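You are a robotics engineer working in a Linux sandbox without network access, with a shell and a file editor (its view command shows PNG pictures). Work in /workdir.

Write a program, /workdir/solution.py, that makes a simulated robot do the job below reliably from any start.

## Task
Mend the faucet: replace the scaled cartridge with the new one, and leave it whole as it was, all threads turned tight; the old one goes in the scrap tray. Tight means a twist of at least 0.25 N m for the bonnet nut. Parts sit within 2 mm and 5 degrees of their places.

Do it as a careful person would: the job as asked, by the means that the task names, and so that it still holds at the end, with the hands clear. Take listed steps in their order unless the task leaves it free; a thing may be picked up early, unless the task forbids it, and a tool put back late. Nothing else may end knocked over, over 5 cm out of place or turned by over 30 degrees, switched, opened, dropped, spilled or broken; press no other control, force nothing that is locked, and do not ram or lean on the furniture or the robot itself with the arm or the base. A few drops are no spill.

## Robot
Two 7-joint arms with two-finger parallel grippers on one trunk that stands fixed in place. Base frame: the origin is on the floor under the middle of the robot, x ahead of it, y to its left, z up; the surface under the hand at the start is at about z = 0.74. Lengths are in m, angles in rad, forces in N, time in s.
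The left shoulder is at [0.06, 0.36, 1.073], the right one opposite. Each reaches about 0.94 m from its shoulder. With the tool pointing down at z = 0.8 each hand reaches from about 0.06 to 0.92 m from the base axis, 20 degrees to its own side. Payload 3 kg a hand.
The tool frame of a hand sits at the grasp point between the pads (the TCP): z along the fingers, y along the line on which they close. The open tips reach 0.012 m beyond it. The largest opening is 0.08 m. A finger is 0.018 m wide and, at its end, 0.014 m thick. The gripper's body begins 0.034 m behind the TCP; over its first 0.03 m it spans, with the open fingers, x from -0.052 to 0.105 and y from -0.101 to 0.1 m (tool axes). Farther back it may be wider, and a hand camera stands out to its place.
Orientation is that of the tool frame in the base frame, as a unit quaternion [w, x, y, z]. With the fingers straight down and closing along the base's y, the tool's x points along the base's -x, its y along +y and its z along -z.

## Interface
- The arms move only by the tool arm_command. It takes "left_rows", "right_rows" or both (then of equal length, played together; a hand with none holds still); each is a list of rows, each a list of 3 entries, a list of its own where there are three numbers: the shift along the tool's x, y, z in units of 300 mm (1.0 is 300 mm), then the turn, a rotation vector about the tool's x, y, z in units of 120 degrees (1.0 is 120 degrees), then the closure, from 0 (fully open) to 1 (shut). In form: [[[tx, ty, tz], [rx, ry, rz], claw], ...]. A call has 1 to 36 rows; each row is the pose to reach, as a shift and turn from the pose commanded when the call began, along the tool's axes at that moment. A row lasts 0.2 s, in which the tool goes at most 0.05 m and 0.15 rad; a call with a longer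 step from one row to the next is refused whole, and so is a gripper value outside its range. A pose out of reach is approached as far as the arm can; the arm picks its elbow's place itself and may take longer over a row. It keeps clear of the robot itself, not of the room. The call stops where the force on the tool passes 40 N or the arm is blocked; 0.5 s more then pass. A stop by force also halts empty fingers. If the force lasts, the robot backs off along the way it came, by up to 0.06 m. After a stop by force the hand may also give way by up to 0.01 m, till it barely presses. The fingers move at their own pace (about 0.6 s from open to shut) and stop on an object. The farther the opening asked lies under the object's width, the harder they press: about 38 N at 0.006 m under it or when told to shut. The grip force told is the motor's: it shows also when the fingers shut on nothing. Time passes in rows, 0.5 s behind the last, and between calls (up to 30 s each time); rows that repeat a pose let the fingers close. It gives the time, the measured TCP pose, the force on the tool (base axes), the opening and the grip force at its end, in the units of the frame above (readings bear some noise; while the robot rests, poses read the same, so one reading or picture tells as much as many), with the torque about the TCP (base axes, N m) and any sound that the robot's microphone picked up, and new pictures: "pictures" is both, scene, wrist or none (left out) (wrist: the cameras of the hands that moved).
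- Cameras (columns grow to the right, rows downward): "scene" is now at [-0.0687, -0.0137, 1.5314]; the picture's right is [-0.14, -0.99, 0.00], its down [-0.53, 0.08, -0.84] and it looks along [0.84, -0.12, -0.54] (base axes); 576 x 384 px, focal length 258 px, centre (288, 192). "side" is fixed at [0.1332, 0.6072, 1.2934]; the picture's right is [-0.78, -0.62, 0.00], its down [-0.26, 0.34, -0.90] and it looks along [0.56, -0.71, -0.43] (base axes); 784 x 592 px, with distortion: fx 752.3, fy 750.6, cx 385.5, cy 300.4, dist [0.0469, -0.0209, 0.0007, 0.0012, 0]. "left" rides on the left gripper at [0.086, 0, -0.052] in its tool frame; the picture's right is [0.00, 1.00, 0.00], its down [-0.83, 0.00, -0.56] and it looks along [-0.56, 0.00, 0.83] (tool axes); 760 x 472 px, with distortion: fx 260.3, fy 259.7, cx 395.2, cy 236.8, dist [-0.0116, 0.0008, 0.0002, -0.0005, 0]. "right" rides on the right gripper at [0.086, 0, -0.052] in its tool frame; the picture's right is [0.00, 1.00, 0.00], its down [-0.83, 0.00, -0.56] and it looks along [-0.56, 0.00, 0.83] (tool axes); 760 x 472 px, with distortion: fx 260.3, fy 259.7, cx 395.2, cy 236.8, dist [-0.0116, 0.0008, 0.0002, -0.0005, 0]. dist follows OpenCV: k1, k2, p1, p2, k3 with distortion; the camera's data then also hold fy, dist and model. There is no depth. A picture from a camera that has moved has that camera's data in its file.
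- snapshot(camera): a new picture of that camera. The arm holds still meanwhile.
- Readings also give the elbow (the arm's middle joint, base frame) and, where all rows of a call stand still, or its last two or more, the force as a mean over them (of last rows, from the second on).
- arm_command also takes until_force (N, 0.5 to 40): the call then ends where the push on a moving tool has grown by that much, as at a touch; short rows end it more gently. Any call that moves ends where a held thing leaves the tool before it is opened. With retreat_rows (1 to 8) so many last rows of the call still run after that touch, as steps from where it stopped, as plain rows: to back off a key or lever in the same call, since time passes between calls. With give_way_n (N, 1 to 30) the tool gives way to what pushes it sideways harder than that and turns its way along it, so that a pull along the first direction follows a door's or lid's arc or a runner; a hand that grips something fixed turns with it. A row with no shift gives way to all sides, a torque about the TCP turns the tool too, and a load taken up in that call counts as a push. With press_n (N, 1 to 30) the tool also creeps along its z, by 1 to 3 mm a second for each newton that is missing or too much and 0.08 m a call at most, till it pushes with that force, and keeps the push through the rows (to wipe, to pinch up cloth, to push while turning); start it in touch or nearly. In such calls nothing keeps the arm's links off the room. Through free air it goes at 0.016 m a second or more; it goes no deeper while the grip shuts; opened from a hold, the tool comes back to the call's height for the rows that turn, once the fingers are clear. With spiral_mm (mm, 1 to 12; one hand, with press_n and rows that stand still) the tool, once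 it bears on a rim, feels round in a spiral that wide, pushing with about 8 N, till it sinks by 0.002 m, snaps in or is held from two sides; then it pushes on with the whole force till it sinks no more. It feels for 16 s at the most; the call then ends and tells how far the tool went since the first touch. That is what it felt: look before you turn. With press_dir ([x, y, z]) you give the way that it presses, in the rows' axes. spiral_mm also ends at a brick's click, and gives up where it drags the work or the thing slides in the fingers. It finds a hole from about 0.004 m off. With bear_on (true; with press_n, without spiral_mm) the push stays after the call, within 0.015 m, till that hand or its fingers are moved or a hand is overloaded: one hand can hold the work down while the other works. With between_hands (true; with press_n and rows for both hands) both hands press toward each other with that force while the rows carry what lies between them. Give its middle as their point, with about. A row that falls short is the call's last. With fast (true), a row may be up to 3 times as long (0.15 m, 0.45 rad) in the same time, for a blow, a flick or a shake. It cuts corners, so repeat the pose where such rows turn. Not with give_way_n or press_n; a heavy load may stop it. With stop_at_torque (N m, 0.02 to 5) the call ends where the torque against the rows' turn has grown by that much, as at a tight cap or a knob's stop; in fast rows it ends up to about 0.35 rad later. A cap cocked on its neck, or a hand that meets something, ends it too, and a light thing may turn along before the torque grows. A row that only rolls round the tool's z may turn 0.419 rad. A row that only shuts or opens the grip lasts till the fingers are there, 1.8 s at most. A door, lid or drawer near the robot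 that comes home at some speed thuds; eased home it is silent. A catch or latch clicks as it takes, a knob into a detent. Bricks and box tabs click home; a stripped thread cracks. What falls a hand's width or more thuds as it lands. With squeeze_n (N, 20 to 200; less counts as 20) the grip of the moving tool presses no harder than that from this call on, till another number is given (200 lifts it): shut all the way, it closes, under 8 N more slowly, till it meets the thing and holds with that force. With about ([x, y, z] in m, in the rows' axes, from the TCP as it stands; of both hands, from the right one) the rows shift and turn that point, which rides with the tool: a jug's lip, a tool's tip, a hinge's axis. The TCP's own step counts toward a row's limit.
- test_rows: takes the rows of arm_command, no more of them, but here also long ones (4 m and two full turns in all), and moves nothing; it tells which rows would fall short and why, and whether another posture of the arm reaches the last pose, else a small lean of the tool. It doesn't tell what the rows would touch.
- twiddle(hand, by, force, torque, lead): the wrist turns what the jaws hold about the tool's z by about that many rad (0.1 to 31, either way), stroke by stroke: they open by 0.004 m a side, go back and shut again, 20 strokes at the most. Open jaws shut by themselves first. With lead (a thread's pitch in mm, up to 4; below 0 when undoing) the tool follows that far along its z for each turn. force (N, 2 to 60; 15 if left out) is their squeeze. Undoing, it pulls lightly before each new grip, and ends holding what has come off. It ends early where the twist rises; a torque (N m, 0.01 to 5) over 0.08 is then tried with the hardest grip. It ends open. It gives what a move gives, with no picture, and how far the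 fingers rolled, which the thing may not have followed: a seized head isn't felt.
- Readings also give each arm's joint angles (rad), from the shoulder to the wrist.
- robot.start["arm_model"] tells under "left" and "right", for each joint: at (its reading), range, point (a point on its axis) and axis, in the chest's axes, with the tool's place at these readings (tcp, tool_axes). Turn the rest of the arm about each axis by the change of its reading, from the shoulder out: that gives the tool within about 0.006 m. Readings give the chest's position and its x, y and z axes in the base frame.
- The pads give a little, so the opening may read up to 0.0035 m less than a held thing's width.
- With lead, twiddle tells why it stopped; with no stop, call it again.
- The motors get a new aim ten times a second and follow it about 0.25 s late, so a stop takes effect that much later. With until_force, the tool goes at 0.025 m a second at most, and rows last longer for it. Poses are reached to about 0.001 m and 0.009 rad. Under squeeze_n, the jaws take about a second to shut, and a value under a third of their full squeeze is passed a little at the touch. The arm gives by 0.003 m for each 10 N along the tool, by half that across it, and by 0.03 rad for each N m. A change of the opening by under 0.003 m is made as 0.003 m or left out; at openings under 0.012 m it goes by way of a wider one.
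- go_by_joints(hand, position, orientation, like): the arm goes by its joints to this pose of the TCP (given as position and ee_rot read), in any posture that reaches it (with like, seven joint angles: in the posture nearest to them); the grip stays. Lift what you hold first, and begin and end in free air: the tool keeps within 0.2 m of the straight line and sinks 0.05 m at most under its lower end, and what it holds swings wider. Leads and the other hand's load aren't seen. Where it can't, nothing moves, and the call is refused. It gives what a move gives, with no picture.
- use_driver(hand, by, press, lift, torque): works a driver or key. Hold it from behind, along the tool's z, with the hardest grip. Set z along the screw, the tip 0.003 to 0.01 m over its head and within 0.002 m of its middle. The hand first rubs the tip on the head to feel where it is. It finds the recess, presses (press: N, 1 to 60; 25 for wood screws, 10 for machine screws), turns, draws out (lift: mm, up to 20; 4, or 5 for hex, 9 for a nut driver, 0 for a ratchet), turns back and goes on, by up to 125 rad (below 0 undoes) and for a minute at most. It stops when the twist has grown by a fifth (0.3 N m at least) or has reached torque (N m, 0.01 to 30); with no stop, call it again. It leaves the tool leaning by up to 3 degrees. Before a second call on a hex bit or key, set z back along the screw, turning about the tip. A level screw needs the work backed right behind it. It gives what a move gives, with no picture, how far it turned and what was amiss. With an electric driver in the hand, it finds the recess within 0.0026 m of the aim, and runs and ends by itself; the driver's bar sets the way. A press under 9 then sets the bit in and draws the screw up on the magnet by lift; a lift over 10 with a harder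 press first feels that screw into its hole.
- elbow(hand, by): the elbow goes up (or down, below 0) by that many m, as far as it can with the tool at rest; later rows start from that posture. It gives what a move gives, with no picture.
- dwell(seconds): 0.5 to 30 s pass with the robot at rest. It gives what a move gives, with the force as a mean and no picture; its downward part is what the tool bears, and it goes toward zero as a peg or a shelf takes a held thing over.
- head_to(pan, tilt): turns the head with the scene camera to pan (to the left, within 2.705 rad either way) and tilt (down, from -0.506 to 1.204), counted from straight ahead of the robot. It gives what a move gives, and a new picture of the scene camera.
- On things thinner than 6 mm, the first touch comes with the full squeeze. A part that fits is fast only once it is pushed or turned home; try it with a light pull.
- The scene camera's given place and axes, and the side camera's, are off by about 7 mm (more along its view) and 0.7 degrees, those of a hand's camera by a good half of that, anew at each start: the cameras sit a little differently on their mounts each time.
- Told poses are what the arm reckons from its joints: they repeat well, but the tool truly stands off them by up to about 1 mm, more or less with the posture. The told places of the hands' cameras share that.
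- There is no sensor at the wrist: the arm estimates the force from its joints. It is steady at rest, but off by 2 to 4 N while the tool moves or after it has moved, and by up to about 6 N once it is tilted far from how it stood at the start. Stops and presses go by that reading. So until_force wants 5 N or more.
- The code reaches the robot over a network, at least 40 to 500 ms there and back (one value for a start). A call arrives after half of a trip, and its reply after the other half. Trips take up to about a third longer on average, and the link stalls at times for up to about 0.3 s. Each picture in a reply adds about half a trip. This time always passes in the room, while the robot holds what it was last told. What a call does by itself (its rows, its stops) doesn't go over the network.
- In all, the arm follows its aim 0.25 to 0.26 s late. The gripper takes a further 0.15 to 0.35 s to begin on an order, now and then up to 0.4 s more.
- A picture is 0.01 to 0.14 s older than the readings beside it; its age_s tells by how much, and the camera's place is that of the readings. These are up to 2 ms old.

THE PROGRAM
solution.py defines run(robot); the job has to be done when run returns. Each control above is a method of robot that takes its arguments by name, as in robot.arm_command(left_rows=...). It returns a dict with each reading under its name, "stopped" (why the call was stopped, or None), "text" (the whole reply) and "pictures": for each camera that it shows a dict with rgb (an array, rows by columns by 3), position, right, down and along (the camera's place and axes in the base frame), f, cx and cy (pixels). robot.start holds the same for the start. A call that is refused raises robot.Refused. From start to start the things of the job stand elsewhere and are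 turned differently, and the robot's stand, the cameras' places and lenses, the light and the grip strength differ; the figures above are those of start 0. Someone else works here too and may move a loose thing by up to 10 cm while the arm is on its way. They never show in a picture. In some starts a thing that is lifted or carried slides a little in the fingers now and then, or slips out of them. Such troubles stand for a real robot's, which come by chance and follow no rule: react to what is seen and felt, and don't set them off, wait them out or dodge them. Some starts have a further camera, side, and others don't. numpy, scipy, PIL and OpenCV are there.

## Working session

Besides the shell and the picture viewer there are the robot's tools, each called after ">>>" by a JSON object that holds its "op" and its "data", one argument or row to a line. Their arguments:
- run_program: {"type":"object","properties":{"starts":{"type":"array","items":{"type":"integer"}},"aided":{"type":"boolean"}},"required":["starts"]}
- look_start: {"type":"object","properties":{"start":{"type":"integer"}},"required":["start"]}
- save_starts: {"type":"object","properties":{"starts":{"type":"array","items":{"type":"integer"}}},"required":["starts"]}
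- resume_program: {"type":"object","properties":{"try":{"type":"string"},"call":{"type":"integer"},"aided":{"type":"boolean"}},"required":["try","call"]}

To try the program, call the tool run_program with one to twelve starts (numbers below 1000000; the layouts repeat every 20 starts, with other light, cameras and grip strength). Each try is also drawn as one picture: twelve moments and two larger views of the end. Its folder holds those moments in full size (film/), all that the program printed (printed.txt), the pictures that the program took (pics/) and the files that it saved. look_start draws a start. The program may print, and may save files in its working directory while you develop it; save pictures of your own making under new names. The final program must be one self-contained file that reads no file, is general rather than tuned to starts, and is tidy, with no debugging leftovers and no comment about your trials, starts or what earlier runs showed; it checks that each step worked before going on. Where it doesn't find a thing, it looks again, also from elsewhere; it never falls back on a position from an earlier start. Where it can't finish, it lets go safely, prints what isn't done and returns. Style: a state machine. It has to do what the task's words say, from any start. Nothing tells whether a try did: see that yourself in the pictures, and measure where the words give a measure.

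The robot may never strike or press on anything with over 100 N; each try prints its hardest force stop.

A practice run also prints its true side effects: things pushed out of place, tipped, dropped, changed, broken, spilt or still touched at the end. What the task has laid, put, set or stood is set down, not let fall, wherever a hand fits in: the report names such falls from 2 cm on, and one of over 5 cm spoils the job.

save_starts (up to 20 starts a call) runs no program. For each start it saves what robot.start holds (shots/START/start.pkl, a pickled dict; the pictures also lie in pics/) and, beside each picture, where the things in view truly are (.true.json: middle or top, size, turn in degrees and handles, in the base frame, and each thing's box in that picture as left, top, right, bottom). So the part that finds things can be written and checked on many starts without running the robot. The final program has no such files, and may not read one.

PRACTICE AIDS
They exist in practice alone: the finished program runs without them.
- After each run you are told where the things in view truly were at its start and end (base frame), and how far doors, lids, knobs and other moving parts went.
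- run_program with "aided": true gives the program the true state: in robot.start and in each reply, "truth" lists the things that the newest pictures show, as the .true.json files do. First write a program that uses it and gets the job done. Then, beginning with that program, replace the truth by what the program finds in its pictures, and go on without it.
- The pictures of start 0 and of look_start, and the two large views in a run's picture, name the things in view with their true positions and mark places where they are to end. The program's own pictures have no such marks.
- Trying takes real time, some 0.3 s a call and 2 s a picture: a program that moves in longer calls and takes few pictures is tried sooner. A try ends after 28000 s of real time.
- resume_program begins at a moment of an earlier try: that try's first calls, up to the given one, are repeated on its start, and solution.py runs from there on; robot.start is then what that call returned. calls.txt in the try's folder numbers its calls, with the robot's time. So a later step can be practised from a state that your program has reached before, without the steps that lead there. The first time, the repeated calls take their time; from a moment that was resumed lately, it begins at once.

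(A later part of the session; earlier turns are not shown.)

View /workdir/v/side0.png

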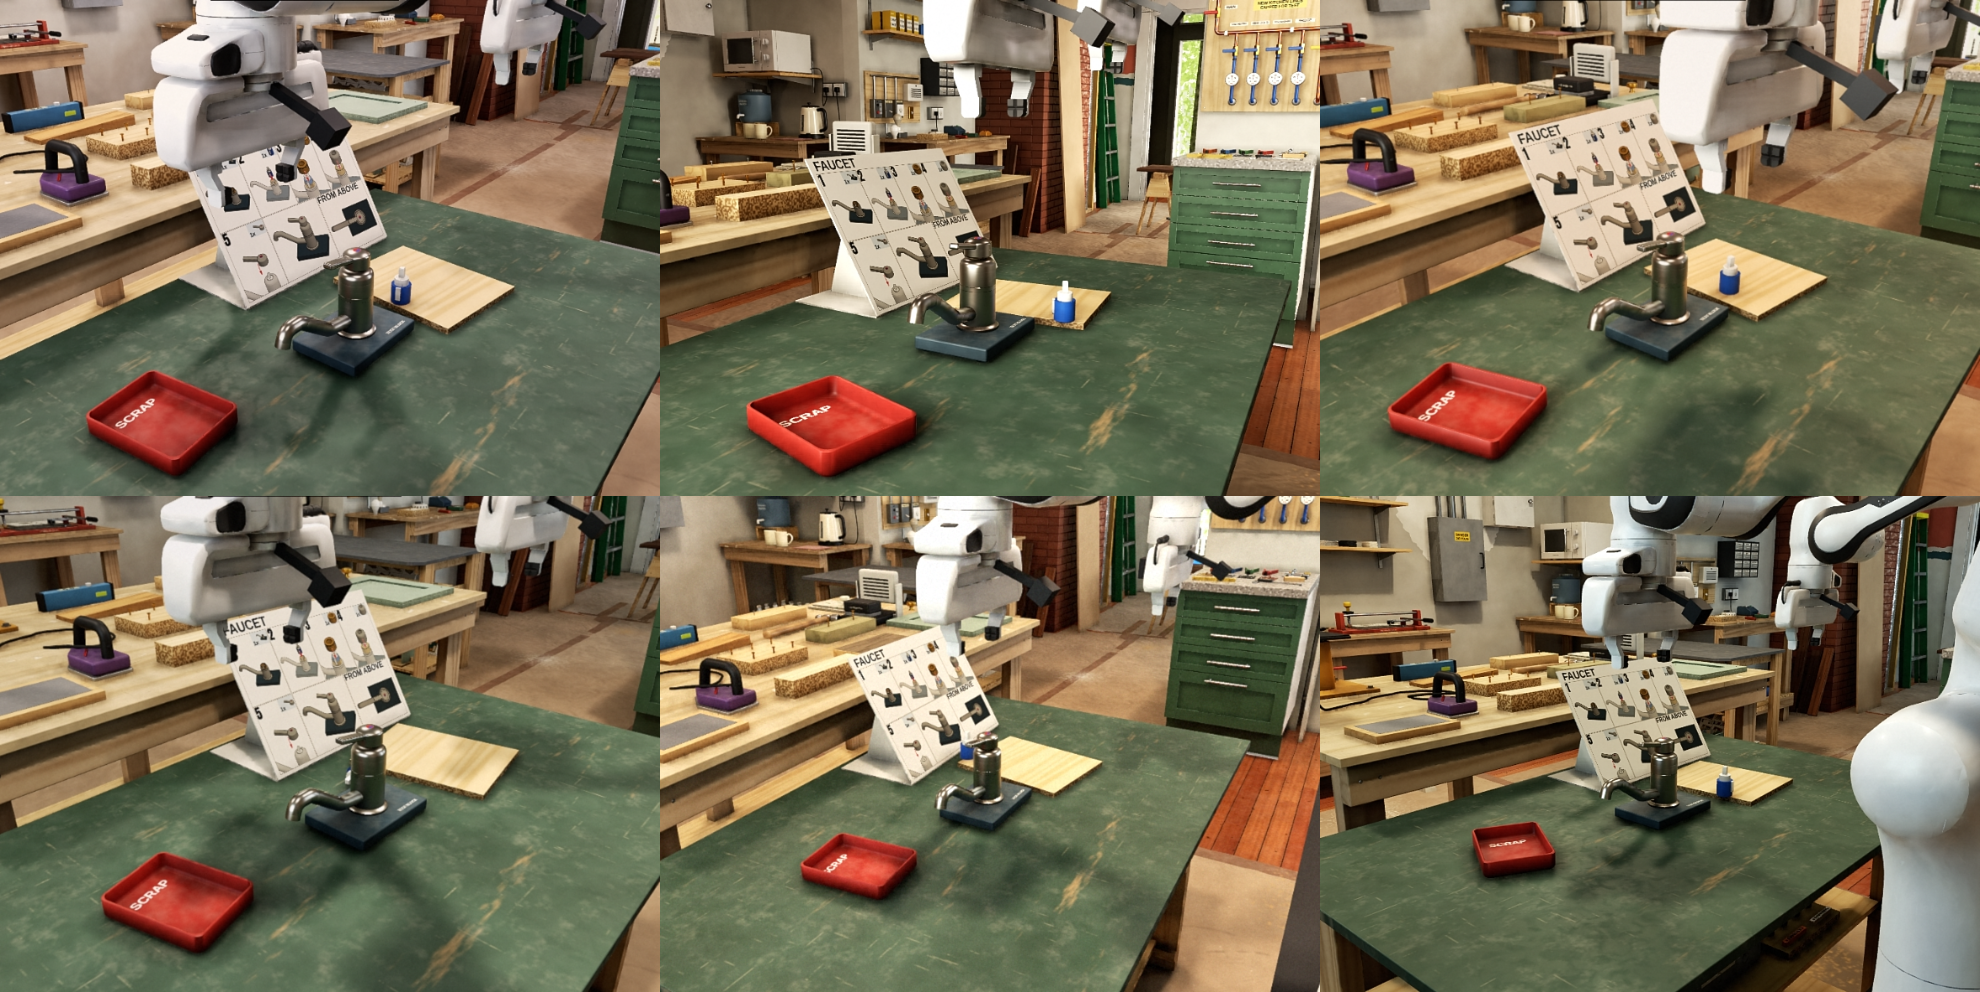

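```bash
cd /workdir; python3 -c "
import cv2,numpy as np,pickle
def g(s,c): return pickle.load(open(f'shots/{s}/start.pkl','rb'))['pictures'][c]['rgb'][:,:,::-1]
a=g(6,'right'); b=g(3,'right'); c=g(18,'right'); d=g(4,'right')
cv2.imwrite('v/a.png',np.vstack([np.hstack([a,b]),np.hstack([c,d])])[::-1,::-1])
"

```

```text
(no output)
```

View /workdir/v/a.png

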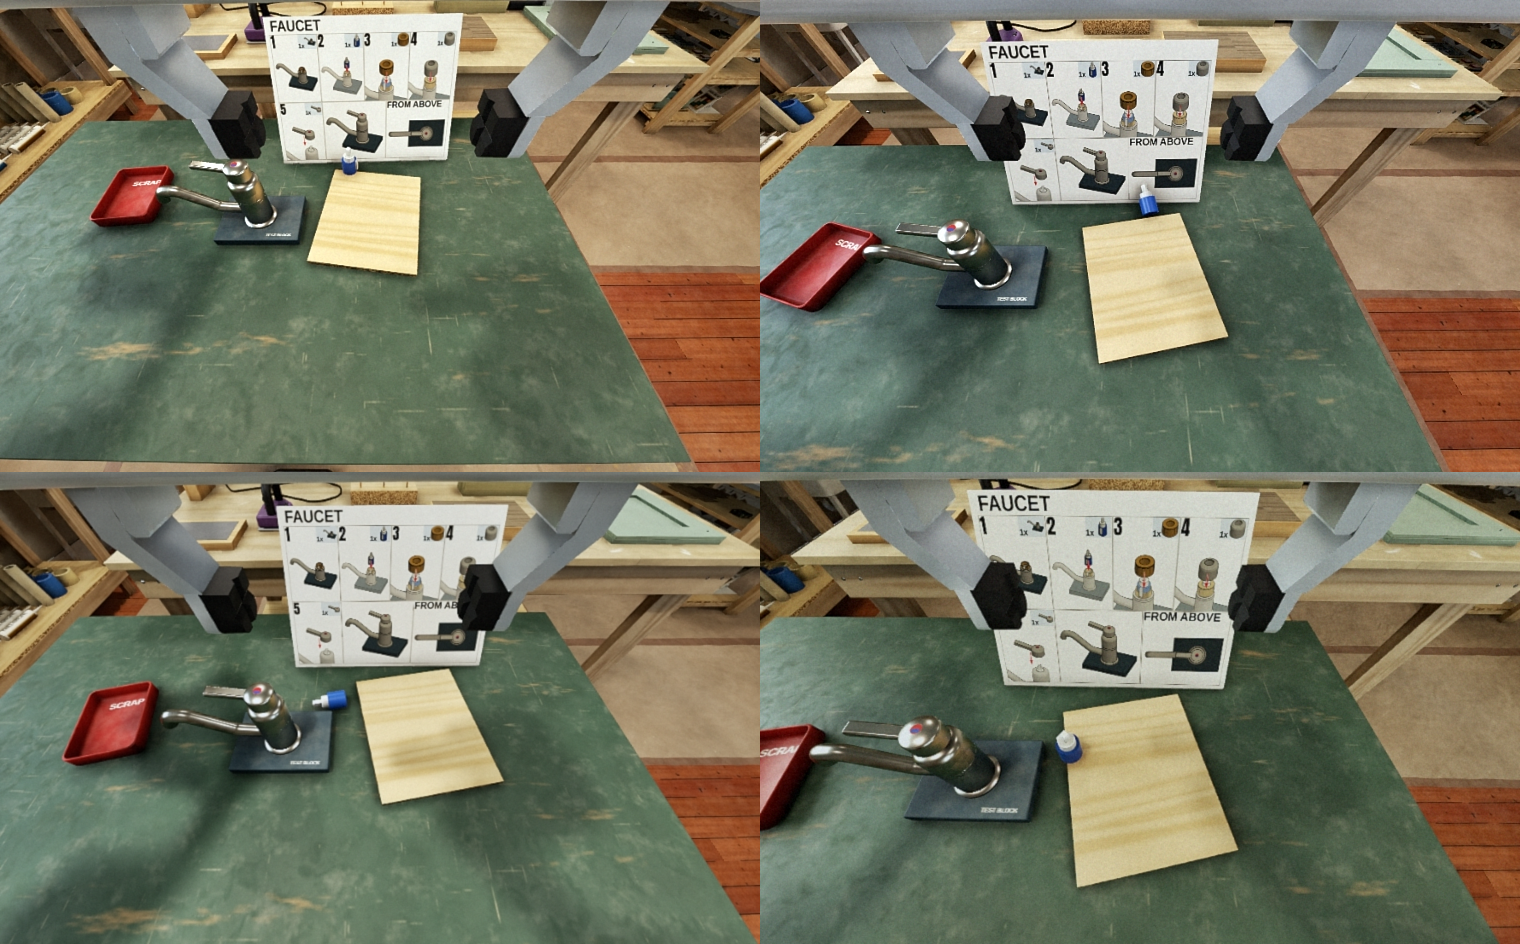

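```bash
cd /workdir; cat > devlib.py <<'EOF'
import numpy as np, cv2, pickle, math
from scipy.spatial.transform import Rotation as Rot
np.set_printoptions(precision=4, suppress=True, linewidth=160)
DOWN = np.diag([-1.0, 1.0, -1.0])
def Rz(a): return Rot.from_rotvec([0,0,a]).as_matrix()
def Ry(a): return Rot.from_rotvec([0,a,0]).as_matrix()
def Rx(a): return Rot.from_rotvec([a,0,0]).as_matrix()
def down(yaw=0.0, pitch=0.0):
    "yaw about base z; pitch>0 tips the fingers forward (away from the camera side)"
    return Rz(yaw) @ Ry(-pitch) @ DOWN
def quat2R(q): return Rot.from_quat([q[1],q[2],q[3],q[0]]).as_matrix()
def R2quat(R):
    q=Rot.from_matrix(R).as_quat(); return [float(q[3]),float(q[0]),float(q[1]),float(q[2])]
class Dev:
    def __init__(s, robot):
        s.r=robot; s.last=robot.start; s.claw={h:1-robot.start[h+'_width']/0.08 for h in('left','right')}
        for h in s.claw:
            s.claw[h]=float(np.clip(s.claw[h],0,1))
            if robot.start[h+'_finger_force']>5: s.claw[h]=1.0
        s.shots={}
    def pose(s,h='right'):
        return np.array(s.last[h+'_position']), quat2R(s.last[h+'_ee_rot'])
    def yaw(s,h='right'):
        R=s.pose(h)[1]; return math.atan2(-R[1,0],-R[0,0])
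    def rep(s,tag,h='right'):
        L=s.last; p,R=s.pose(h)
        print(f"[{tag}] t={L['t']:.1f} p={p} yaw={math.degrees(s.yaw(h)):.1f} z={R[:,2]} F={L[h+'_wrist_force']} T={L[h+'_wrist_torque']} w={L[h+'_width']} g={L[h+'_finger_force']} j7={L[h+'_joint angles'][6]} stop={L['stopped']}")
        extra=[l for l in L['text'].split('\n') if not l.startswith(('t:','left_','right_','chest','head'))]
        if extra: print('     ',' | '.join(extra)[:600])
    def call(s,name,tag=None,h='right',**k):
        r=getattr(s.r,name)(**k)
        if 'right_position' in r: s.last=r
        if tag: s.rep(tag,h)
        return r
    def rows(s,h,rows,tag=None,**k):
        r=None
        out=[[[float(x)/0.3 for x in t],[float(x)/math.radians(120) for x in w],float(c)] for t,w,c in rows]
        s.claw[h]=out[-1][2]
        return s.call('arm_command',tag,h,**{h+'_rows':out},**k)
    def move(s,p=None,R=None,h='right',claw=None,step=0.04,astep=0.14,tag='move',hold=0,**k):
        for it in range(5):
            p0,R0=s.pose(h)
            if p is None: p=p0
            if R is None: R=R0
            d=R0.T@(np.array(p)-p0); w=Rot.from_matrix(R0.T@R).as_rotvec()
            n=max(1,math.ceil(np.linalg.norm(d)/step),math.ceil(np.linalg.norm(w)/astep))
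            c=s.claw[h] if claw is None else claw
            rows=[(d*i/n,w*i/n,c) for i in range(1,n+1)]
            rows+= [rows[-1]]*hold
            r=s.rows(h,rows[:36],tag,**k)
            if len(rows)<=36 or r['stopped']: return r
    def rel(s,d,h='right',dyaw=0,**k):
        p0,R0=s.pose(h)
        return s.move(p0+np.array(d),Rz(dyaw)@R0,h,**k)
    def grip(s,width,h='right',tag='grip',**k):
        c=float(np.clip(1-width/0.08,0,1))
        return s.rows(h,[(np.zeros(3),np.zeros(3),c)]*2,tag,**k)
    def snap(s,name,cam='right'):
        r=s.r.snapshot(camera=cam)
        pic=r['pictures'][cam]
        d=dict(pic=pic,state={k:v for k,v in s.last.items() if k not in('pictures','text')},truth=r.get('truth'))
        s.shots[name]=d
        pickle.dump(d,open(f'{name}.pkl','wb'))
        cv2.imwrite(f'{name}.png',pic['rgb'][::-1,::-1,::-1] if cam in('left','right') else pic['rgb'][:,:,::-1])
        return d
    def truth(s,name,r=None):
        T=(r or s.r.start)['truth']
        T=T['things'] if isinstance(T,dict) else T
        return [t for t in T if t['name']==name and 'centre' in t][0]
EOF
cat > mk.sh <<'EOF'
#!/bin/bash
cat /workdir/devlib.py "$1" > /workdir/solution.py
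EOF
chmod +x mk.sh; mkdir -p ex
cat > ex/e1.py <<'EOF'
def run(robot):
    D=Dev(robot)
    print(robot.start['truth'])
    F=np.array([0.632,-0.099]); C=np.array([0.633,-0.238])
    D.move([0.80,-0.30,0.98],down(0,0.5)); D.snap('leaf1')
    D.move([0.84,-0.22,0.96],down(0,0.5)); D.snap('leaf2')
    D.move([0.80,-0.22,0.92],down(0,0.5)); D.snap('leaf3')
    D.move([0.70,-0.2,1.0],down(0,0))
    D.move([F[0],F[1],0.96],down(0,0)); D.snap('f1')
    D.move([F[0],F[1],0.93],down(0,0)); D.snap('f2')
    D.move([F[0]-0.04,F[1],0.93],down(0,0.6)); D.snap('f3')
    D.move([F[0],F[1],1.0],down(0,0))
    D.move([C[0],C[1]-0.03,0.95],down(-1.2,0))
    D.move([C[0],C[1],0.85],down(-1.5,0)); D.snap('c1')
    D.move([C[0],C[1],0.95],down(-1.5,0))
    D.move([C[0],C[1],0.95],down(0,0))
    D.move([C[0],C[1],0.9],down(0,0)); D.snap('c2')
    D.move([C[0],C[1],0.95],down(1.5,0))
    D.move([C[0],C[1],0.84],down(1.5,0)); D.snap('c3')
    D.move([C[0],C[1],1.0],down(1.5,0))
    print(D.last['text'])
EOF
./mk.sh ex/e1.py
```

```text
(no output)
```

>>> {"op": "run_program", "data": {
  "starts": [0],
  "aided": true
}}

```text
start 0: the program ran to its end; ended at 27 s after 25 calls; force stops 0; side effects: none; picture: runs/002_start0/film.png
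truly, at the start (base frame, m): new cartridge middle [0.633, -0.238, 0.785], turned -165.0 degrees; trim dome middle [0.632, -0.099, 0.852], turned -90.0 degrees; faucet handle middle [0.632, -0.073, 0.891], turned -90.0 degrees; scrap tray top [0.707, 0.223, 0.744], turned -83.0 degrees; scrap tray middle [0.707, 0.223, 0.755], turned -83.0 degrees; faucet parts board middle [0.64, -0.328, 0.746], turned -97.0 degrees; old faucet middle [0.632, -0.05, 0.797], turned -90.0 degrees
truly, at the end (base frame, m): new cartridge middle [0.633, -0.238, 0.785], turned -165.0 degrees; trim dome middle [0.632, -0.099, 0.852], turned -90.0 degrees; faucet handle middle [0.632, -0.073, 0.891], turned -90.0 degrees; scrap tray top [0.707, 0.223, 0.744], turned -83.0 degrees; faucet parts board middle [0.64, -0.328, 0.746], turned -97.0 degrees; old faucet middle [0.632, -0.05, 0.797], turned -90.0 degrees; faucet leaflet middle [0.924, -0.276, 0.873], turned -92.0 degrees; scrap tray middle [0.707, 0.223, 0.755], turned -83.0 degrees
.1] w=0.08 g=0.1 j7=1.335 stop=None
      right joints allow a turn about the tool's z of: [0.698, -5.061]
[move] t=16.2 p=[ 0.6337 -0.238   0.85  ] yaw=-86.0 z=[ 0.0001 -0.0028 -1.    ] F=[-1.8, -0.4, -0.7] T=[-0.17, -0.26, 0.01] w=0.08 g=0.1 j7=1.641 stop=None
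      right joints allow a turn about the tool's z of: [1.047, -5.934]
[move] t=17.5 p=[ 0.632  -0.2378  0.9493] yaw=-85.8 z=[-0.0013 -0.0043 -1.    ] F=[0.6, 0.5, 0.3] T=[-0.25, 0.2, -0.06] w=0.08 g=0.1 j7=1.67 stop=None
      right joints allow a turn about the tool's z of: [0.524, -5.934]
[move] t=20.3 p=[ 0.6333 -0.2384  0.95  ] yaw=0.3 z=[-0.004  0.004 -1.   ] F=[0.8, -1.4, 0.5] T=[0.05, 0.2, 0.04] w=0.08 g=0.1 j7=0.199 stop=None
      right joints allow a turn about the tool's z of: [1.92, -4.014]
[move] t=21.3 p=[ 0.6339 -0.2382  0.9002] yaw=-0.3 z=[ 0.004  0.002 -1.   ] F=[-0.6, 1.4, 0.5] T=[-0.22, -0.03, -0.05] w=0.08 g=0.0 j7=0.215 stop=None
      right joints allow a turn about the tool's z of: [2.443, -4.538]
[move] t=24.3 p=[ 0.6327 -0.2372  0.9503] yaw=86.2 z=[ 0.0013 -0.0043 -1.    ] F=[2.0, 1.5, -1.4] T=[-0.23, 0.3, 0.04] w=0.08 g=0.0 j7=-1.239 stop=None
      right joints allow a turn about the tool's z of: [3.491, -2.443]
[move] t=25.5 p=[ 0.6327 -0.238   0.8391] yaw=86.0 z=[ 0.0002  0.0057 -1.    ] F=[-1.0, 0.5, 0.4] T=[-0.09, 0.05, -0.04] w=0.08 g=0.1 j7=-1.201 stop=None
      right joints allow a turn about the tool's z of: [4.014, -2.967]
[move] t=27.2 p=[ 0.6332 -0.2379  1.0002] yaw=85.5 z=[ 0.0012 -0.0043 -1.    ] F=[-1.7, -0.1, -1.8] T=[0.08, -0.08, -0.02] w=0.08 g=0.1 j7=-1.243 stop=None
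      right joints allow a turn about the tool's z of: [3.316, -2.443]
t: 27.2
left_position: [0.5602, 0.1824, 1.1005]
left_ee_rot: [0.0, 0.001, 1.0, 0.0]
left_wrist_force: [-0.2, 0.6, 0.2]
left_wrist_torque: [-0.11, -0.12, 0.01]
left_width: 0.08
left_finger_force: 0.2
left_joint angles: [0.253, -0.073, 0.086, 2.077, 0.007, 1.136, 0.335]
left_elbow: [0.115, 0.338, 1.394]
right_position: [0.6332, -0.2379, 1.0002]
right_ee_rot: [-0.001, -0.679, 0.734, -0.002]
right_wrist_force: [-1.7, -0.1, -1.8]
right_wrist_torque: [0.08, -0.08, -0.02]
right_width: 0.08
right_finger_force: 0.1
right_joint angles: [-0.003, 0.19, 0.223, 2.019, -0.056, 0.937, -1.243]
right_elbow: [0.199, -0.3418, 1.3681]
right joints allow a turn about the tool's z of: [3.316, -2.443]
chest position: [0.0002, 0.0001, 1.0731]
chest axes: [[1.0, 0.0, -0.0002], [0.0, 1.0, 0.0], [0.0002, 0.0, 1.0]]
head pan, tilt: [-0.143, 0.565]
```

```bash
cd /workdir; ls runs runs/002_start0 runs/002_start0/*/; head -c 3500 runs/002_start0/printed.txt; cat runs/002_start0/calls.txt | head -5 | cut -c1-200
cat > mont.py <<'EOF'
import sys,cv2,numpy as np
# mont.py out cols scale crop(x0,y0,x1,y1|-) files...
out,cols,sc,crop=sys.argv[1],int(sys.argv[2]),float(sys.argv[3]),sys.argv[4]
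L=[]
for f in sys.argv[5:]:
    im=cv2.imread(f)
    if im is None: print('missing',f); continue
    if crop!='-':
        x0,y0,x1,y1=map(int,crop.split(',')); im=im[y0:y1,x0:x1]
    im=cv2.resize(im,None,fx=sc,fy=sc,interpolation=cv2.INTER_CUBIC if sc>1 else cv2.INTER_AREA)
    cv2.putText(im,'/'.join(f.split('/')[-2:])[-34:],(3,14),0,0.45,(0,255,255),1)
    L.append(im)
h=max(i.shape[0] for i in L); w=max(i.shape[1] for i in L)
L=[cv2.copyMakeBorder(i,0,h-i.shape[0],0,w-i.shape[1],0) for i in L]
while len(L)%cols: L.append(np.zeros_like(L[0]))
cv2.imwrite(out,np.vstack([np.hstack(L[i:i+cols]) for i in range(0,len(L),cols)]))
EOF
python3 mont.py v/a.png 2 1 - runs/002_start0/{leaf1,leaf2,leaf3,f1}.png;python3 mont.py v/b.png 3 2 220,40,520,340 runs/002_start0/{f1,f2,f3,c1,c2,c3}.png
```

```text
runs:
002_start0

runs/002_start0:
c1.pkl
c1.png
c2.pkl
c2.png
c3.pkl
c3.png
calls.txt
f1.pkl
f1.png
f2.pkl
f2.png
f3.pkl
f3.png
film
film.png
leaf1.pkl
leaf1.png
leaf2.pkl
leaf2.png
leaf3.pkl
leaf3.png
pics
printed.txt
solution.py

runs/002_start0/film/:
00_0s.png
01_5s.png
02_5s.png
03_11s.png
04_11s.png
05_16s.png
06_16s.png
07_21s.png
08_21s.png
09_27s.png
10_27s.png
11_27s.png

runs/002_start0/pics/:
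000_left.json
000_left.png
000_right.json
000_right.png
000_scene.json
000_scene.png
000_side.json
000_side.png
002_right.json
002_right.png
004_right.json
004_right.png
007_right.json
007_right.png
010_right.json
010_right.png
012_right.json
012_right.png
015_right.json
015_right.png
020_right.json
020_right.png
025_right.json
025_right.png
028_right.json
028_right.png
[{'name': 'new cartridge', 'centre': [0.633, -0.238, 0.785], 'size': [0.035, 0.038, 0.066], 'yaw': -165.0, 'tilt': 0, 'foot_top_z': [0.752, 0.818]}, {'name': 'trim dome', 'centre': [0.632, -0.099, 0.852], 'size': [0.056, 0.056, 0.039], 'yaw': -90.0, 'tilt': 0, 'foot_top_z': [0.832, 0.871]}, {'name': 'faucet handle', 'centre': [0.632, -0.073, 0.891], 'size': [0.095, 0.042, 0.032], 'yaw': -90.0, 'tilt': 0, 'foot_top_z': [0.875, 0.907]}, {'name': 'scrap tray', 'top': [0.707, 0.223, 0.744], 'size': [0.104, 0.144], 'yaw': -83.0}, {'name': 'scrap tray', 'centre': [0.707, 0.223, 0.755], 'size': [0.12, 0.16, 0.03], 'yaw': -83.0, 'tilt': 0, 'foot_top_z': [0.74, 0.77]}, {'name': 'faucet parts board', 'centre': [0.64, -0.328, 0.746], 'size': [0.21, 0.26, 0.012], 'yaw': -97.0, 'tilt': 0, 'foot_top_z': [0.74, 0.752]}, {'name': 'old faucet', 'centre': [0.632, -0.05, 0.797], 'size': [0.269, 0.12, 0.114], 'yaw': -90.0, 'tilt': 0, 'foot_top_z': [0.74, 0.854]}]
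[move] t=2.5 p=[ 0.7992 -0.3002  0.9794] yaw=-0.2 z=[ 0.477   0.0014 -0.8789] F=[0.8, -0.9, -2.0] T=[-0.05, -0.02, 0.17] w=0.08 g=0.0 j7=0.209 stop=None
      right joints allow a turn about the tool's z of: [2.618, -4.363]
[move] t=3.9 p=[ 0.8402 -0.2195  0.9603] yaw=0.3 z=[ 0.4821 -0.0009 -0.8761] F=[-2.0, -2.0, -0.4] T=[0.08, -0.17, 0.19] w=0.08 g=0.1 j7=0.344 stop=None
      right joints allow a turn about the tool's z of: [2.269, -4.363]
[move] t=5.0 p=[ 0.8001 -0.2206  0.9204] yaw=0.3 z=[ 0.4842  0.001  -0.8749] F=[-0.3, 0.0, 0.1] T=[-0.02, 0.01, 0.13] w=0.08 g=0.0 j7=0.403 stop=None
      right joints allow a turn about the tool's z of: [2.443, -4.538]
[move] t=6.8 p=[ 0.7001 -0.1987  1.0005] yaw=-0.5 z=[-0.006  0.    -1.   ] F=[0.6, 1.0, -0.8] T=[-0.01, 0.14, -0.05] w=0.08 g=0.0 j7=0.284 stop=None
      right joints allow a turn about the tool's z of: [1.92, -4.363]
[move] t=8.2 p=[ 0.6321 -0.0996  0.9593] yaw=-0.0 z=[-0.004 -0.002 -1.   ] F=[0.3, 0.9, 1.8] T=[-0.08, 0.11, 0.02] w=0.08 g=0.0 j7=0.475 stop=None
      right joints allow a turn about the tool's z of: [1.745, -4.538]
[move] t=9.1 p=[ 0.6318 -0.0988  0.9302] yaw=0.1 z=[ 0.004 -0.002 -1.   ] F=[-0.2, -0.2, 0.7] T=[0.04, 0.02, -0.07] w=0.08 g=0.0 j7=0.483 stop=None
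      right joints allow a turn about the tool's z of: [1.745, -4.538]
[move] t=10.9 p=[ 0.5922 -0.0993  0.9299] yaw=-0.3 z=[ 0.5635  0.0051 -0.8261] F=[0.3, 0.0, -0.7] T=[0.02, 0.16, 0.25] w=0.08 g=0.0 j7=1.513 stop=None
      right joints allow a turn about the tool's z of: [2.443, -5.236]
[move] t=12.7 p=[ 0.6321 -0.0992  1.0003] yaw=0.3 z=[-0.002  0.002 -1.   ] F=[-1.1, -0.1, -0.8] T=[-0.03, -0.06, -0.02] w=0.08 g=0.0 j7=0.438 stop=None
      right joints allow a turn about the tool's z of: [1.745, -4.538]
[move] t=15.0 p=[ 0.6319 -0.2679  0.9512] yaw=-69.2 z=[ 0.0044 -0.0006 -1.    ] F=[-2.7, 0.9, 0.3] T=[-0.14, -0.11, -0.1] w=0.08 g=0.1 j7=1.335 stop=None
      right joints allow a turn about the tool's z of: [0.698, -5.061]
[move] t=16.2 p=[ 0.6337 -0.238   0.85  ] yaw=-86.0 z=[ 0.0001 -0.0028 -1.    ] F=[-1.8, -0.4, -0.7] T=[-0.17, -0.26, 0.01] w=0.08 g=0.1 j7=1.641 stop=None
      right joints allow a turn about the tool's z of: [1.047, -5.934]
[move] t=17.5 p=[ 0.632  -0.2378  0.9493] yaw=-85.8 z=[-0.0013 -0.0043 -1.    ] F=[0.6, 0.5, 0.3] T=[-0.25, 0.2, -0.06] w=0.08 g=0.1 j7=1.67 stop=None
      right joints allow a turn about the tool's z of: [0.524, -5.934]
[move] t=20.3 p=[ 0.6333 -0.2384  0.95  ] yaw=0.3 z=[-0.004  0.004 -1.   ] F=[0.8, -1.4, 0.5] T=[0.1 2.5 s arm_command
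2 2.6 s snapshot
3 3.9 s arm_command
4 4.0 s snapshot
5 5.0 s arm_command
```

View /workdir/v/a.png

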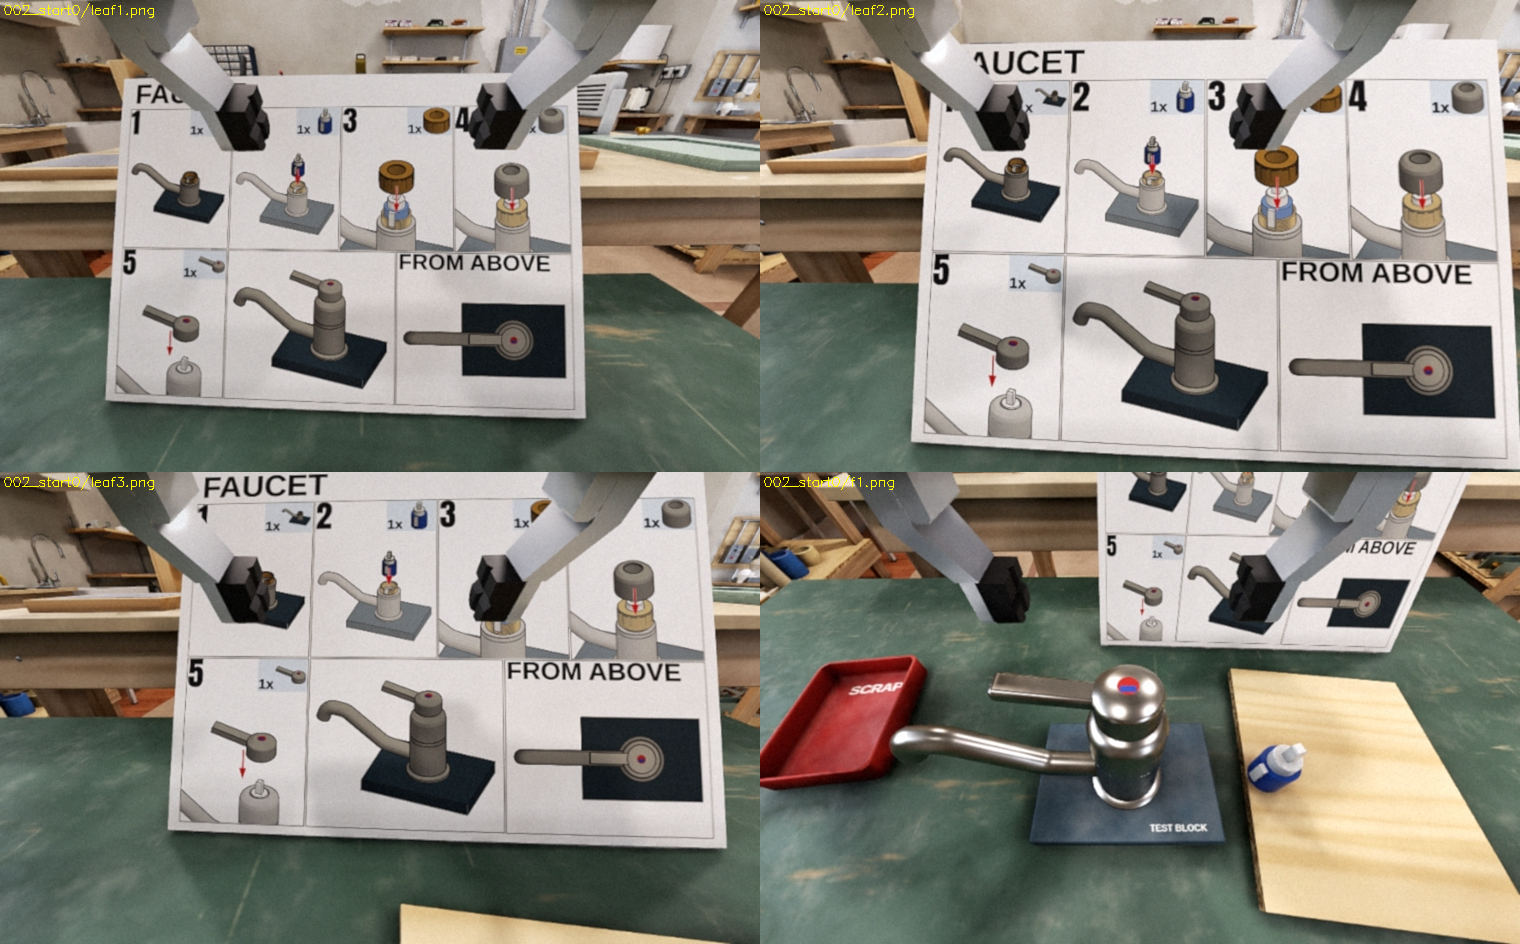

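View /workdir/v/b.png

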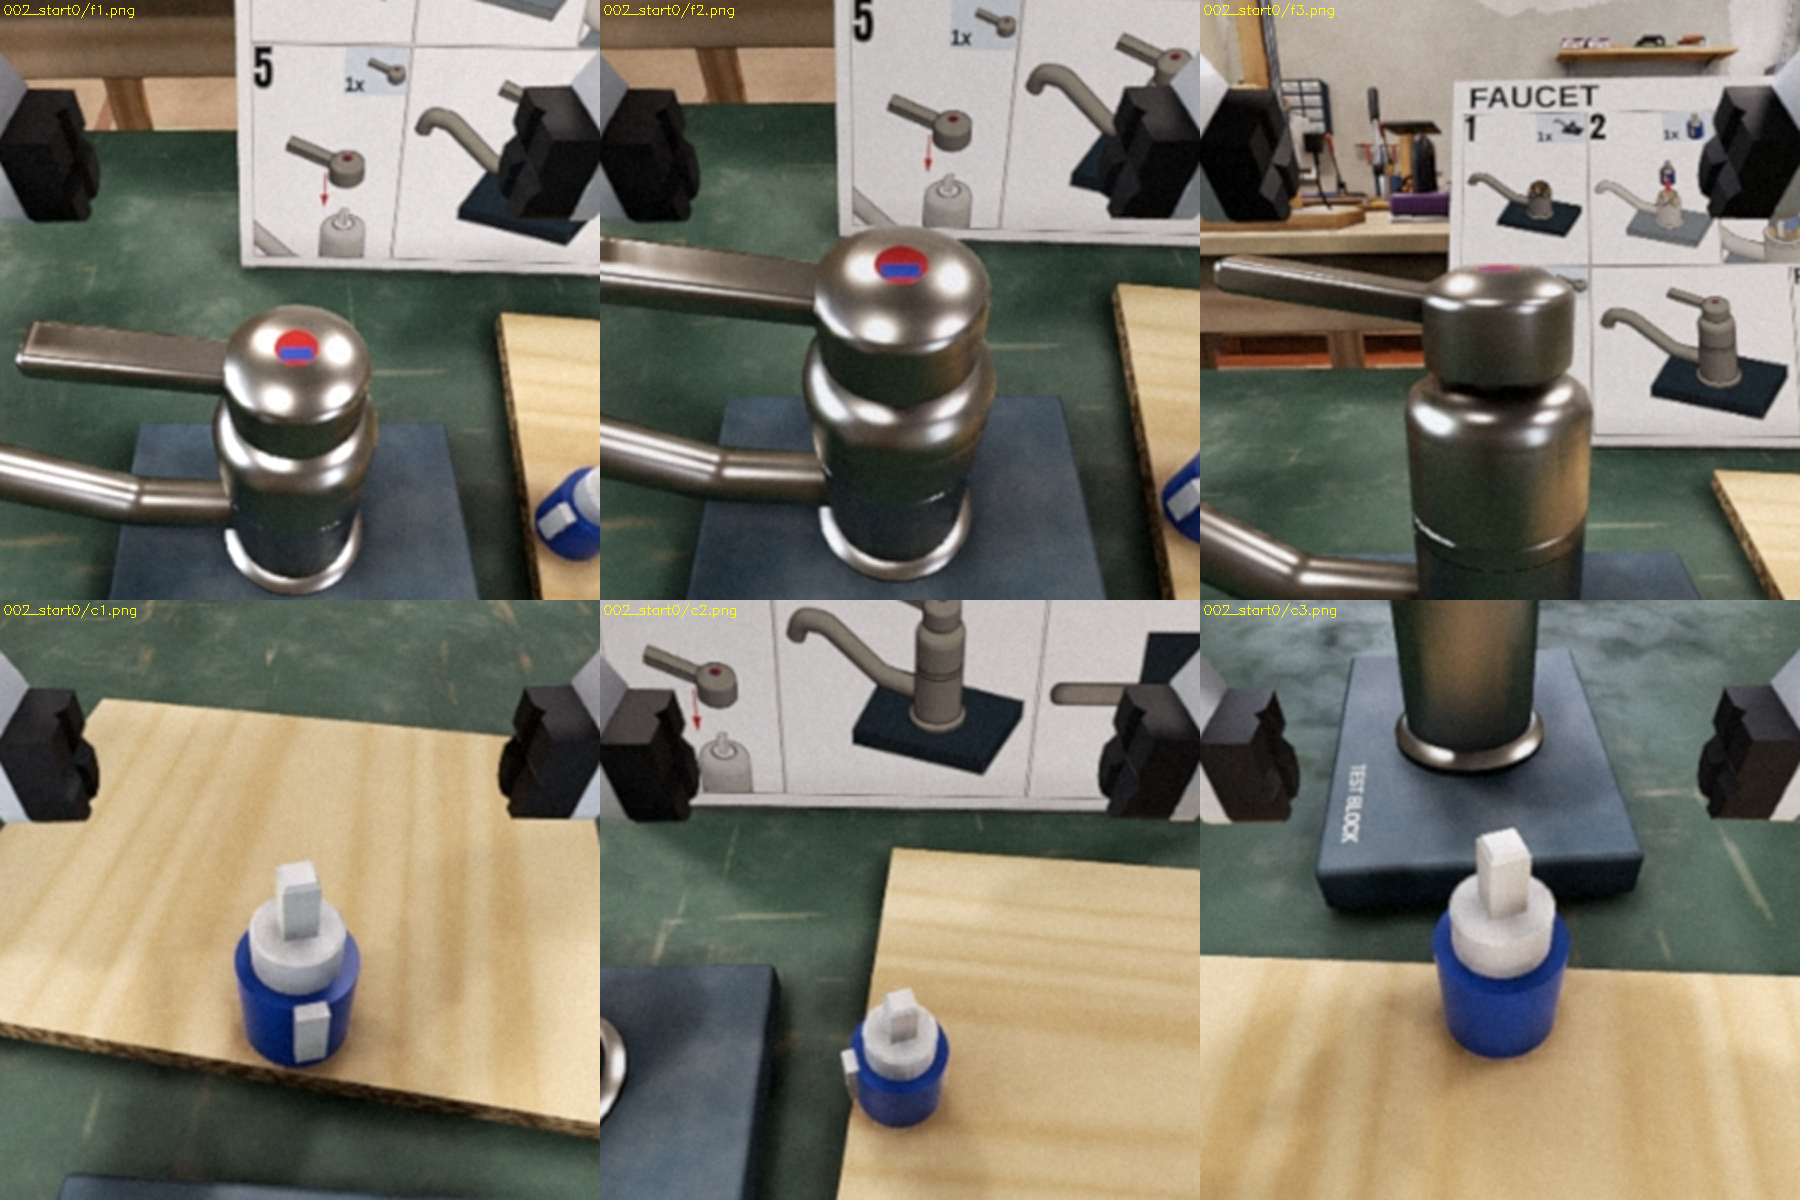

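```bash
cd /workdir; sed -i "s/'text'\].split('\\\\n') if not l.startswith(('t:','left_','right_','chest','head'))/'text'].split('\\\\n') if not l.startswith(('t:','left_','right_','chest','head','right joints','left joints'))/" devlib.py; grep -n "extra=" devlib.py
cat > ex/e2.py <<'EOF'
def tr(D,name):
    d=D.snap(name)
    for t in d['truth'] or []:
        if t['name'] not in('scrap tray','faucet leaflet'): print('   T',t)
def run(robot):
    D=Dev(robot)
    F=np.array([0.632,-0.099])
    Y=math.pi/2
    D.move([F[0],F[1],0.95],down(Y,0)); D.move([F[0],F[1],0.95],down(Y,0)); tr(D,'a0')
    D.move([F[0],F[1],0.887],down(Y,0),step=0.02); D.move([F[0],F[1],0.887],down(Y,0))
    D.grip(0); tr(D,'a1')
    for i in range(6):
        D.rel([0,0,0.004],step=0.002,hold=2)
    D.rel([0,0,0.04]); tr(D,'a2')
    D.move([0.66,-0.38,0.95],down(Y,0))
    D.move([0.66,-0.38,0.78],down(Y,0))
    D.rel([0,0,-0.03],until_force=6,step=0.005)
    D.grip(0.08)
    D.rel([0,0,0.05]); tr(D,'a3')
    D.move([0.66,-0.38,0.95],down(Y,0))
    D.move([F[0],F[1],0.93],down(0,0)); tr(D,'a4')
    D.move([F[0],F[1],0.862],down(0,0),step=0.02);D.move([F[0],F[1],0.862],down(0,0),step=0.02); tr(D,'a5')
EOF
./mk.sh ex/e2.py
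```

```text
28:        extra=[l for l in L['text'].split('\n') if not l.startswith(('t:','left_','right_','chest','head','right joints','left joints'))]
```

>>> {"op": "run_program", "data": {
  "starts": [0],
  "aided": true
}}

```text
start 0: the program ran to its end; ended at 34 s after 27 calls; force stops 0; side effects: none; picture: runs/003_start0/film.png
truly, at the start (base frame, m): new cartridge middle [0.633, -0.238, 0.785], turned -165.0 degrees; trim dome middle [0.632, -0.099, 0.852], turned -90.0 degrees; faucet handle middle [0.632, -0.073, 0.891], turned -90.0 degrees; scrap tray top [0.707, 0.223, 0.744], turned -83.0 degrees; scrap tray middle [0.707, 0.223, 0.755], turned -83.0 degrees; faucet parts board middle [0.64, -0.328, 0.746], turned -97.0 degrees; old faucet middle [0.632, -0.05, 0.797], turned -90.0 degrees
truly, at the end (base frame, m): new cartridge middle [0.634, -0.238, 0.785], turned -165.0 degrees; bonnet nut middle [0.632, -0.099, 0.849], turned -90.0 degrees; trim dome middle [0.632, -0.099, 0.852], turned -90.0 degrees; faucet handle middle [0.661, -0.352, 0.768], turned -90.0 degrees; scaled cartridge middle [0.631, -0.099, 0.858], turned -90.0 degrees; scrap tray top [0.707, 0.223, 0.744], turned -83.0 degrees; old faucet middle [0.632, -0.05, 0.797], turned -90.0 degrees; faucet parts board middle [0.641, -0.328, 0.746], turned -97.0 degrees; faucet leaflet middle [0.924, -0.276, 0.873], turned -92.0 degrees; scrap tray middle [0.707, 0.223, 0.755], turned -83.0 degrees
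 yaw=-0.5 z=[ 0.002 -0.004 -1.   ] F=[0.3, -0.3, 0.1] T=[0.01, 0.2, 0.03] w=0.08 g=0.0 j7=0.466 stop=None
   T {'name': 'new cartridge', 'centre': [0.634, -0.238, 0.785], 'size': [0.035, 0.038, 0.066], 'yaw': -165.0, 'tilt': 0, 'foot_top_z': [0.752, 0.818]}
   T {'name': 'bonnet nut', 'centre': [0.632, -0.099, 0.849], 'size': [0.049, 0.049, 0.027], 'yaw': -90.0, 'tilt': 0, 'foot_top_z': [0.836, 0.863]}
   T {'name': 'trim dome', 'centre': [0.632, -0.099, 0.852], 'size': [0.056, 0.056, 0.039], 'yaw': -90.0, 'tilt': 0, 'foot_top_z': [0.832, 0.871]}
   T {'name': 'faucet handle', 'centre': [0.661, -0.352, 0.768], 'size': [0.095, 0.042, 0.032], 'yaw': -90.0, 'tilt': 0, 'foot_top_z': [0.752, 0.784]}
   T {'name': 'scaled cartridge', 'centre': [0.631, -0.099, 0.858], 'size': [0.035, 0.038, 0.066], 'yaw': -90.0, 'tilt': 0, 'foot_top_z': [0.825, 0.891]}
   T {'name': 'old faucet', 'centre': [0.632, -0.05, 0.797], 'size': [0.269, 0.12, 0.114], 'yaw': -90.0, 'tilt': 0, 'foot_top_z': [0.74, 0.854]}
   T {'name': 'faucet parts board', 'centre': [0.641, -0.328, 0.746], 'size': [0.21, 0.26, 0.012], 'yaw': -97.0, 'tilt': 0, 'foot_top_z': [0.74, 0.752]}
[move] t=32.9 p=[ 0.6327 -0.0986  0.8624] yaw=0.5 z=[-0.     0.004 -1.   ] F=[-0.8, 0.4, 1.1] T=[-0.09, 0.0, 0.11] w=0.08 g=0.1 j7=0.452 stop=None
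[move] t=33.7 p=[ 0.6314 -0.0985  0.8622] yaw=-0.1 z=[-0.    -0.006 -1.   ] F=[0.1, 0.4, -0.4] T=[-0.1, 0.09, 0.0] w=0.08 g=0.3 j7=0.468 stop=None
   T {'name': 'new cartridge', 'centre': [0.634, -0.238, 0.785], 'size': [0.035, 0.038, 0.066], 'yaw': -165.0, 'tilt': 0, 'foot_top_z': [0.752, 0.818]}
   T {'name': 'bonnet nut', 'centre': [0.632, -0.099, 0.849], 'size': [0.049, 0.049, 0.027], 'yaw': -90.0, 'tilt': 0, 'foot_top_z': [0.836, 0.863]}
   T {'name': 'trim dome', 'centre': [0.632, -0.099, 0.852], 'size': [0.056, 0.056, 0.039], 'yaw': -90.0, 'tilt': 0, 'foot_top_z': [0.832, 0.871]}
   T {'name': 'faucet handle', 'centre': [0.661, -0.352, 0.768], 'size': [0.095, 0.042, 0.032], 'yaw': -90.0, 'tilt': 0, 'foot_top_z': [0.752, 0.784]}
   T {'name': 'scaled cartridge', 'centre': [0.631, -0.099, 0.858], 'size': [0.035, 0.038, 0.066], 'yaw': -90.0, 'tilt': 0, 'foot_top_z': [0.825, 0.891]}
   T {'name': 'old faucet', 'centre': [0.632, -0.05, 0.797], 'size': [0.269, 0.12, 0.114], 'yaw': -90.0, 'tilt': 0, 'foot_top_z': [0.74, 0.854]}
   T {'name': 'faucet parts board', 'centre': [0.641, -0.328, 0.746], 'size': [0.21, 0.26, 0.012], 'yaw': -97.0, 'tilt': 0, 'foot_top_z': [0.74, 0.752]}
```

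```bash
cd /workdir; grep -v '   T ' runs/003_start0/printed.txt | cut -c1-220; tail -1 runs/003_start0/calls.txt; python3 mont.py v/b.png 3 1.6 200,20,560,340 runs/003_start0/a?.png
```

```text
[move] t=3.0 p=[ 0.6319 -0.099   0.9496] yaw=90.2 z=[ 0.0042  0.0014 -1.    ] F=[-1.4, 1.7, -0.1] T=[-0.21, -0.09, -0.06] w=0.08 g=0.0 j7=-1.072 stop=None
[move] t=3.8 p=[ 0.6317 -0.099   0.9501] yaw=90.0 z=[-0.0071 -0.0042 -1.    ] F=[-0.2, 1.3, 0.8] T=[-0.19, 0.06, -0.06] w=0.08 g=0.3 j7=-1.066 stop=None
[move] t=5.3 p=[ 0.6322 -0.0992  0.8876] yaw=90.0 z=[ 0.0042  0.0014 -1.    ] F=[-0.1, -0.3, 0.2] T=[-0.03, 0.1, 0.06] w=0.08 g=0.0 j7=-1.047 stop=None
[move] t=6.1 p=[ 0.6324 -0.0993  0.8867] yaw=90.0 z=[ 0.0042  0.0014 -1.    ] F=[-0.2, -1.2, 0.1] T=[0.09, 0.09, 0.05] w=0.08 g=0.1 j7=-1.047 stop=None
[grip] t=8.2 p=[ 0.6318 -0.0993  0.886 ] yaw=90.0 z=[-0.0014  0.0042 -1.    ] F=[-0.3, 0.3, 1.2] T=[0.06, 0.07, 0.15] w=0.042 g=37.3 j7=-1.049 stop=None
[move] t=9.9 p=[ 0.6318 -0.0993  0.886 ] yaw=90.0 z=[-0.0014  0.0014 -1.    ] F=[0.7, 1.3, -9.5] T=[0.07, -0.01, 0.14] w=0.042 g=37.6 j7=-1.047 stop=None
[move] t=11.5 p=[ 0.6323 -0.0988  0.8963] yaw=90.0 z=[ 0.      0.0028 -1.    ] F=[-2.5, -1.8, -1.3] T=[0.04, 0.34, -0.08] w=0.042 g=38.4 j7=-1.051 stop=None
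      heard: pop
[move] t=13.1 p=[ 0.6324 -0.0986  0.8984] yaw=90.0 z=[-0.0014  0.0014 -1.    ] F=[0.1, -0.6, -0.4] T=[0.07, 0.15, 0.05] w=0.042 g=38.0 j7=-1.051 stop=None
[move] t=14.7 p=[ 0.6323 -0.099   0.9021] yaw=90.0 z=[-0.0014  0.0014 -1.    ] F=[0.0, 0.0, -3.4] T=[0.0, 0.03, 0.01] w=0.042 g=37.9 j7=-1.052 stop=None
[move] t=16.2 p=[ 0.6322 -0.0991  0.9061] yaw=90.0 z=[-0.0014  0.0014 -1.    ] F=[-1.8, 1.3, -2.6] T=[-0.16, -0.2, -0.01] w=0.042 g=37.9 j7=-1.054 stop=None
[move] t=17.8 p=[ 0.632  -0.0992  0.9099] yaw=90.0 z=[-0.0014  0.0014 -1.    ] F=[0.2, -0.2, -2.6] T=[0.0, 0.04, -0.11] w=0.042 g=38.2 j7=-1.056 stop=None
[move] t=18.8 p=[ 0.6321 -0.0985  0.9505] yaw=90.0 z=[-0.0014  0.0014 -1.    ] F=[-1.3, 1.3, -3.7] T=[-0.17, -0.06, -0.18] w=0.042 g=37.7 j7=-1.068 stop=None
[move] t=21.1 p=[ 0.6587 -0.3807  0.9503] yaw=89.6 z=[-0.     -0.0028 -1.    ] F=[-0.5, 0.9, -0.7] T=[-0.12, 0.07, -0.09] w=0.042 g=38.1 j7=-1.566 stop=None
[move] t=22.8 p=[ 0.6604 -0.3787  0.7801] yaw=90.2 z=[-0.0014  0.0042 -1.    ] F=[-0.5, 0.4, -1.1] T=[-0.15, 0.0, 0.01] w=0.042 g=37.5 j7=-1.539 stop=None
[move] t=24.5 p=[ 0.6614 -0.3789  0.7641] yaw=90.2 z=[-0.0014  0.0042 -1.    ] F=[2.0, -0.2, -0.1] T=[-0.14, 0.28, 0.22] w=0.042 g=38.4 j7=-1.534 stop=stopped in row 6 (right hand): the force on the tool changed by as mu
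      stopped in row 6 (right hand): the force on the tool changed by as much as was asked; the commanded pose now lies on the row's line, as far along as the tool got
[grip] t=25.9 p=[ 0.6604 -0.3787  0.7643] yaw=90.2 z=[-0.0014  0.0042 -1.    ] F=[2.3, -0.9, 0.9] T=[0.0, 0.3, 0.19] w=0.08 g=0.1 j7=-1.532 stop=None
[move] t=26.9 p=[ 0.6605 -0.3799  0.8143] yaw=90.2 z=[-0.0014  0.0042 -1.    ] F=[0.7, 0.2, -1.1] T=[-0.03, 0.14, -0.12] w=0.08 g=0.0 j7=-1.541 stop=None
[move] t=28.4 p=[ 0.6595 -0.3796  0.9498] yaw=90.2 z=[-0.0028  0.0028 -1.    ] F=[-0.5, 0.1, 0.5] T=[-0.13, 0.08, 0.01] w=0.08 g=0.1 j7=-1.571 stop=None
[move] t=31.4 p=[ 0.6325 -0.0991  0.9284] yaw=-0.5 z=[ 0.002 -0.004 -1.   ] F=[0.3, -0.3, 0.1] T=[0.01, 0.2, 0.03] w=0.08 g=0.0 j7=0.466 stop=None
[move] t=32.9 p=[ 0.6327 -0.0986  0.8624] yaw=0.5 z=[-0.     0.004 -1.   ] F=[-0.8, 0.4, 1.1] T=[-0.09, 0.0, 0.11] w=0.08 g=0.1 j7=0.452 stop=None
[move] t=33.7 p=[ 0.6314 -0.0985  0.8622] yaw=-0.1 z=[-0.    -0.006 -1.   ] F=[0.1, 0.4, -0.4] T=[-0.1, 0.09, 0.0] w=0.08 g=0.3 j7=0.468 stop=None
27 33.8 s snapshot
```

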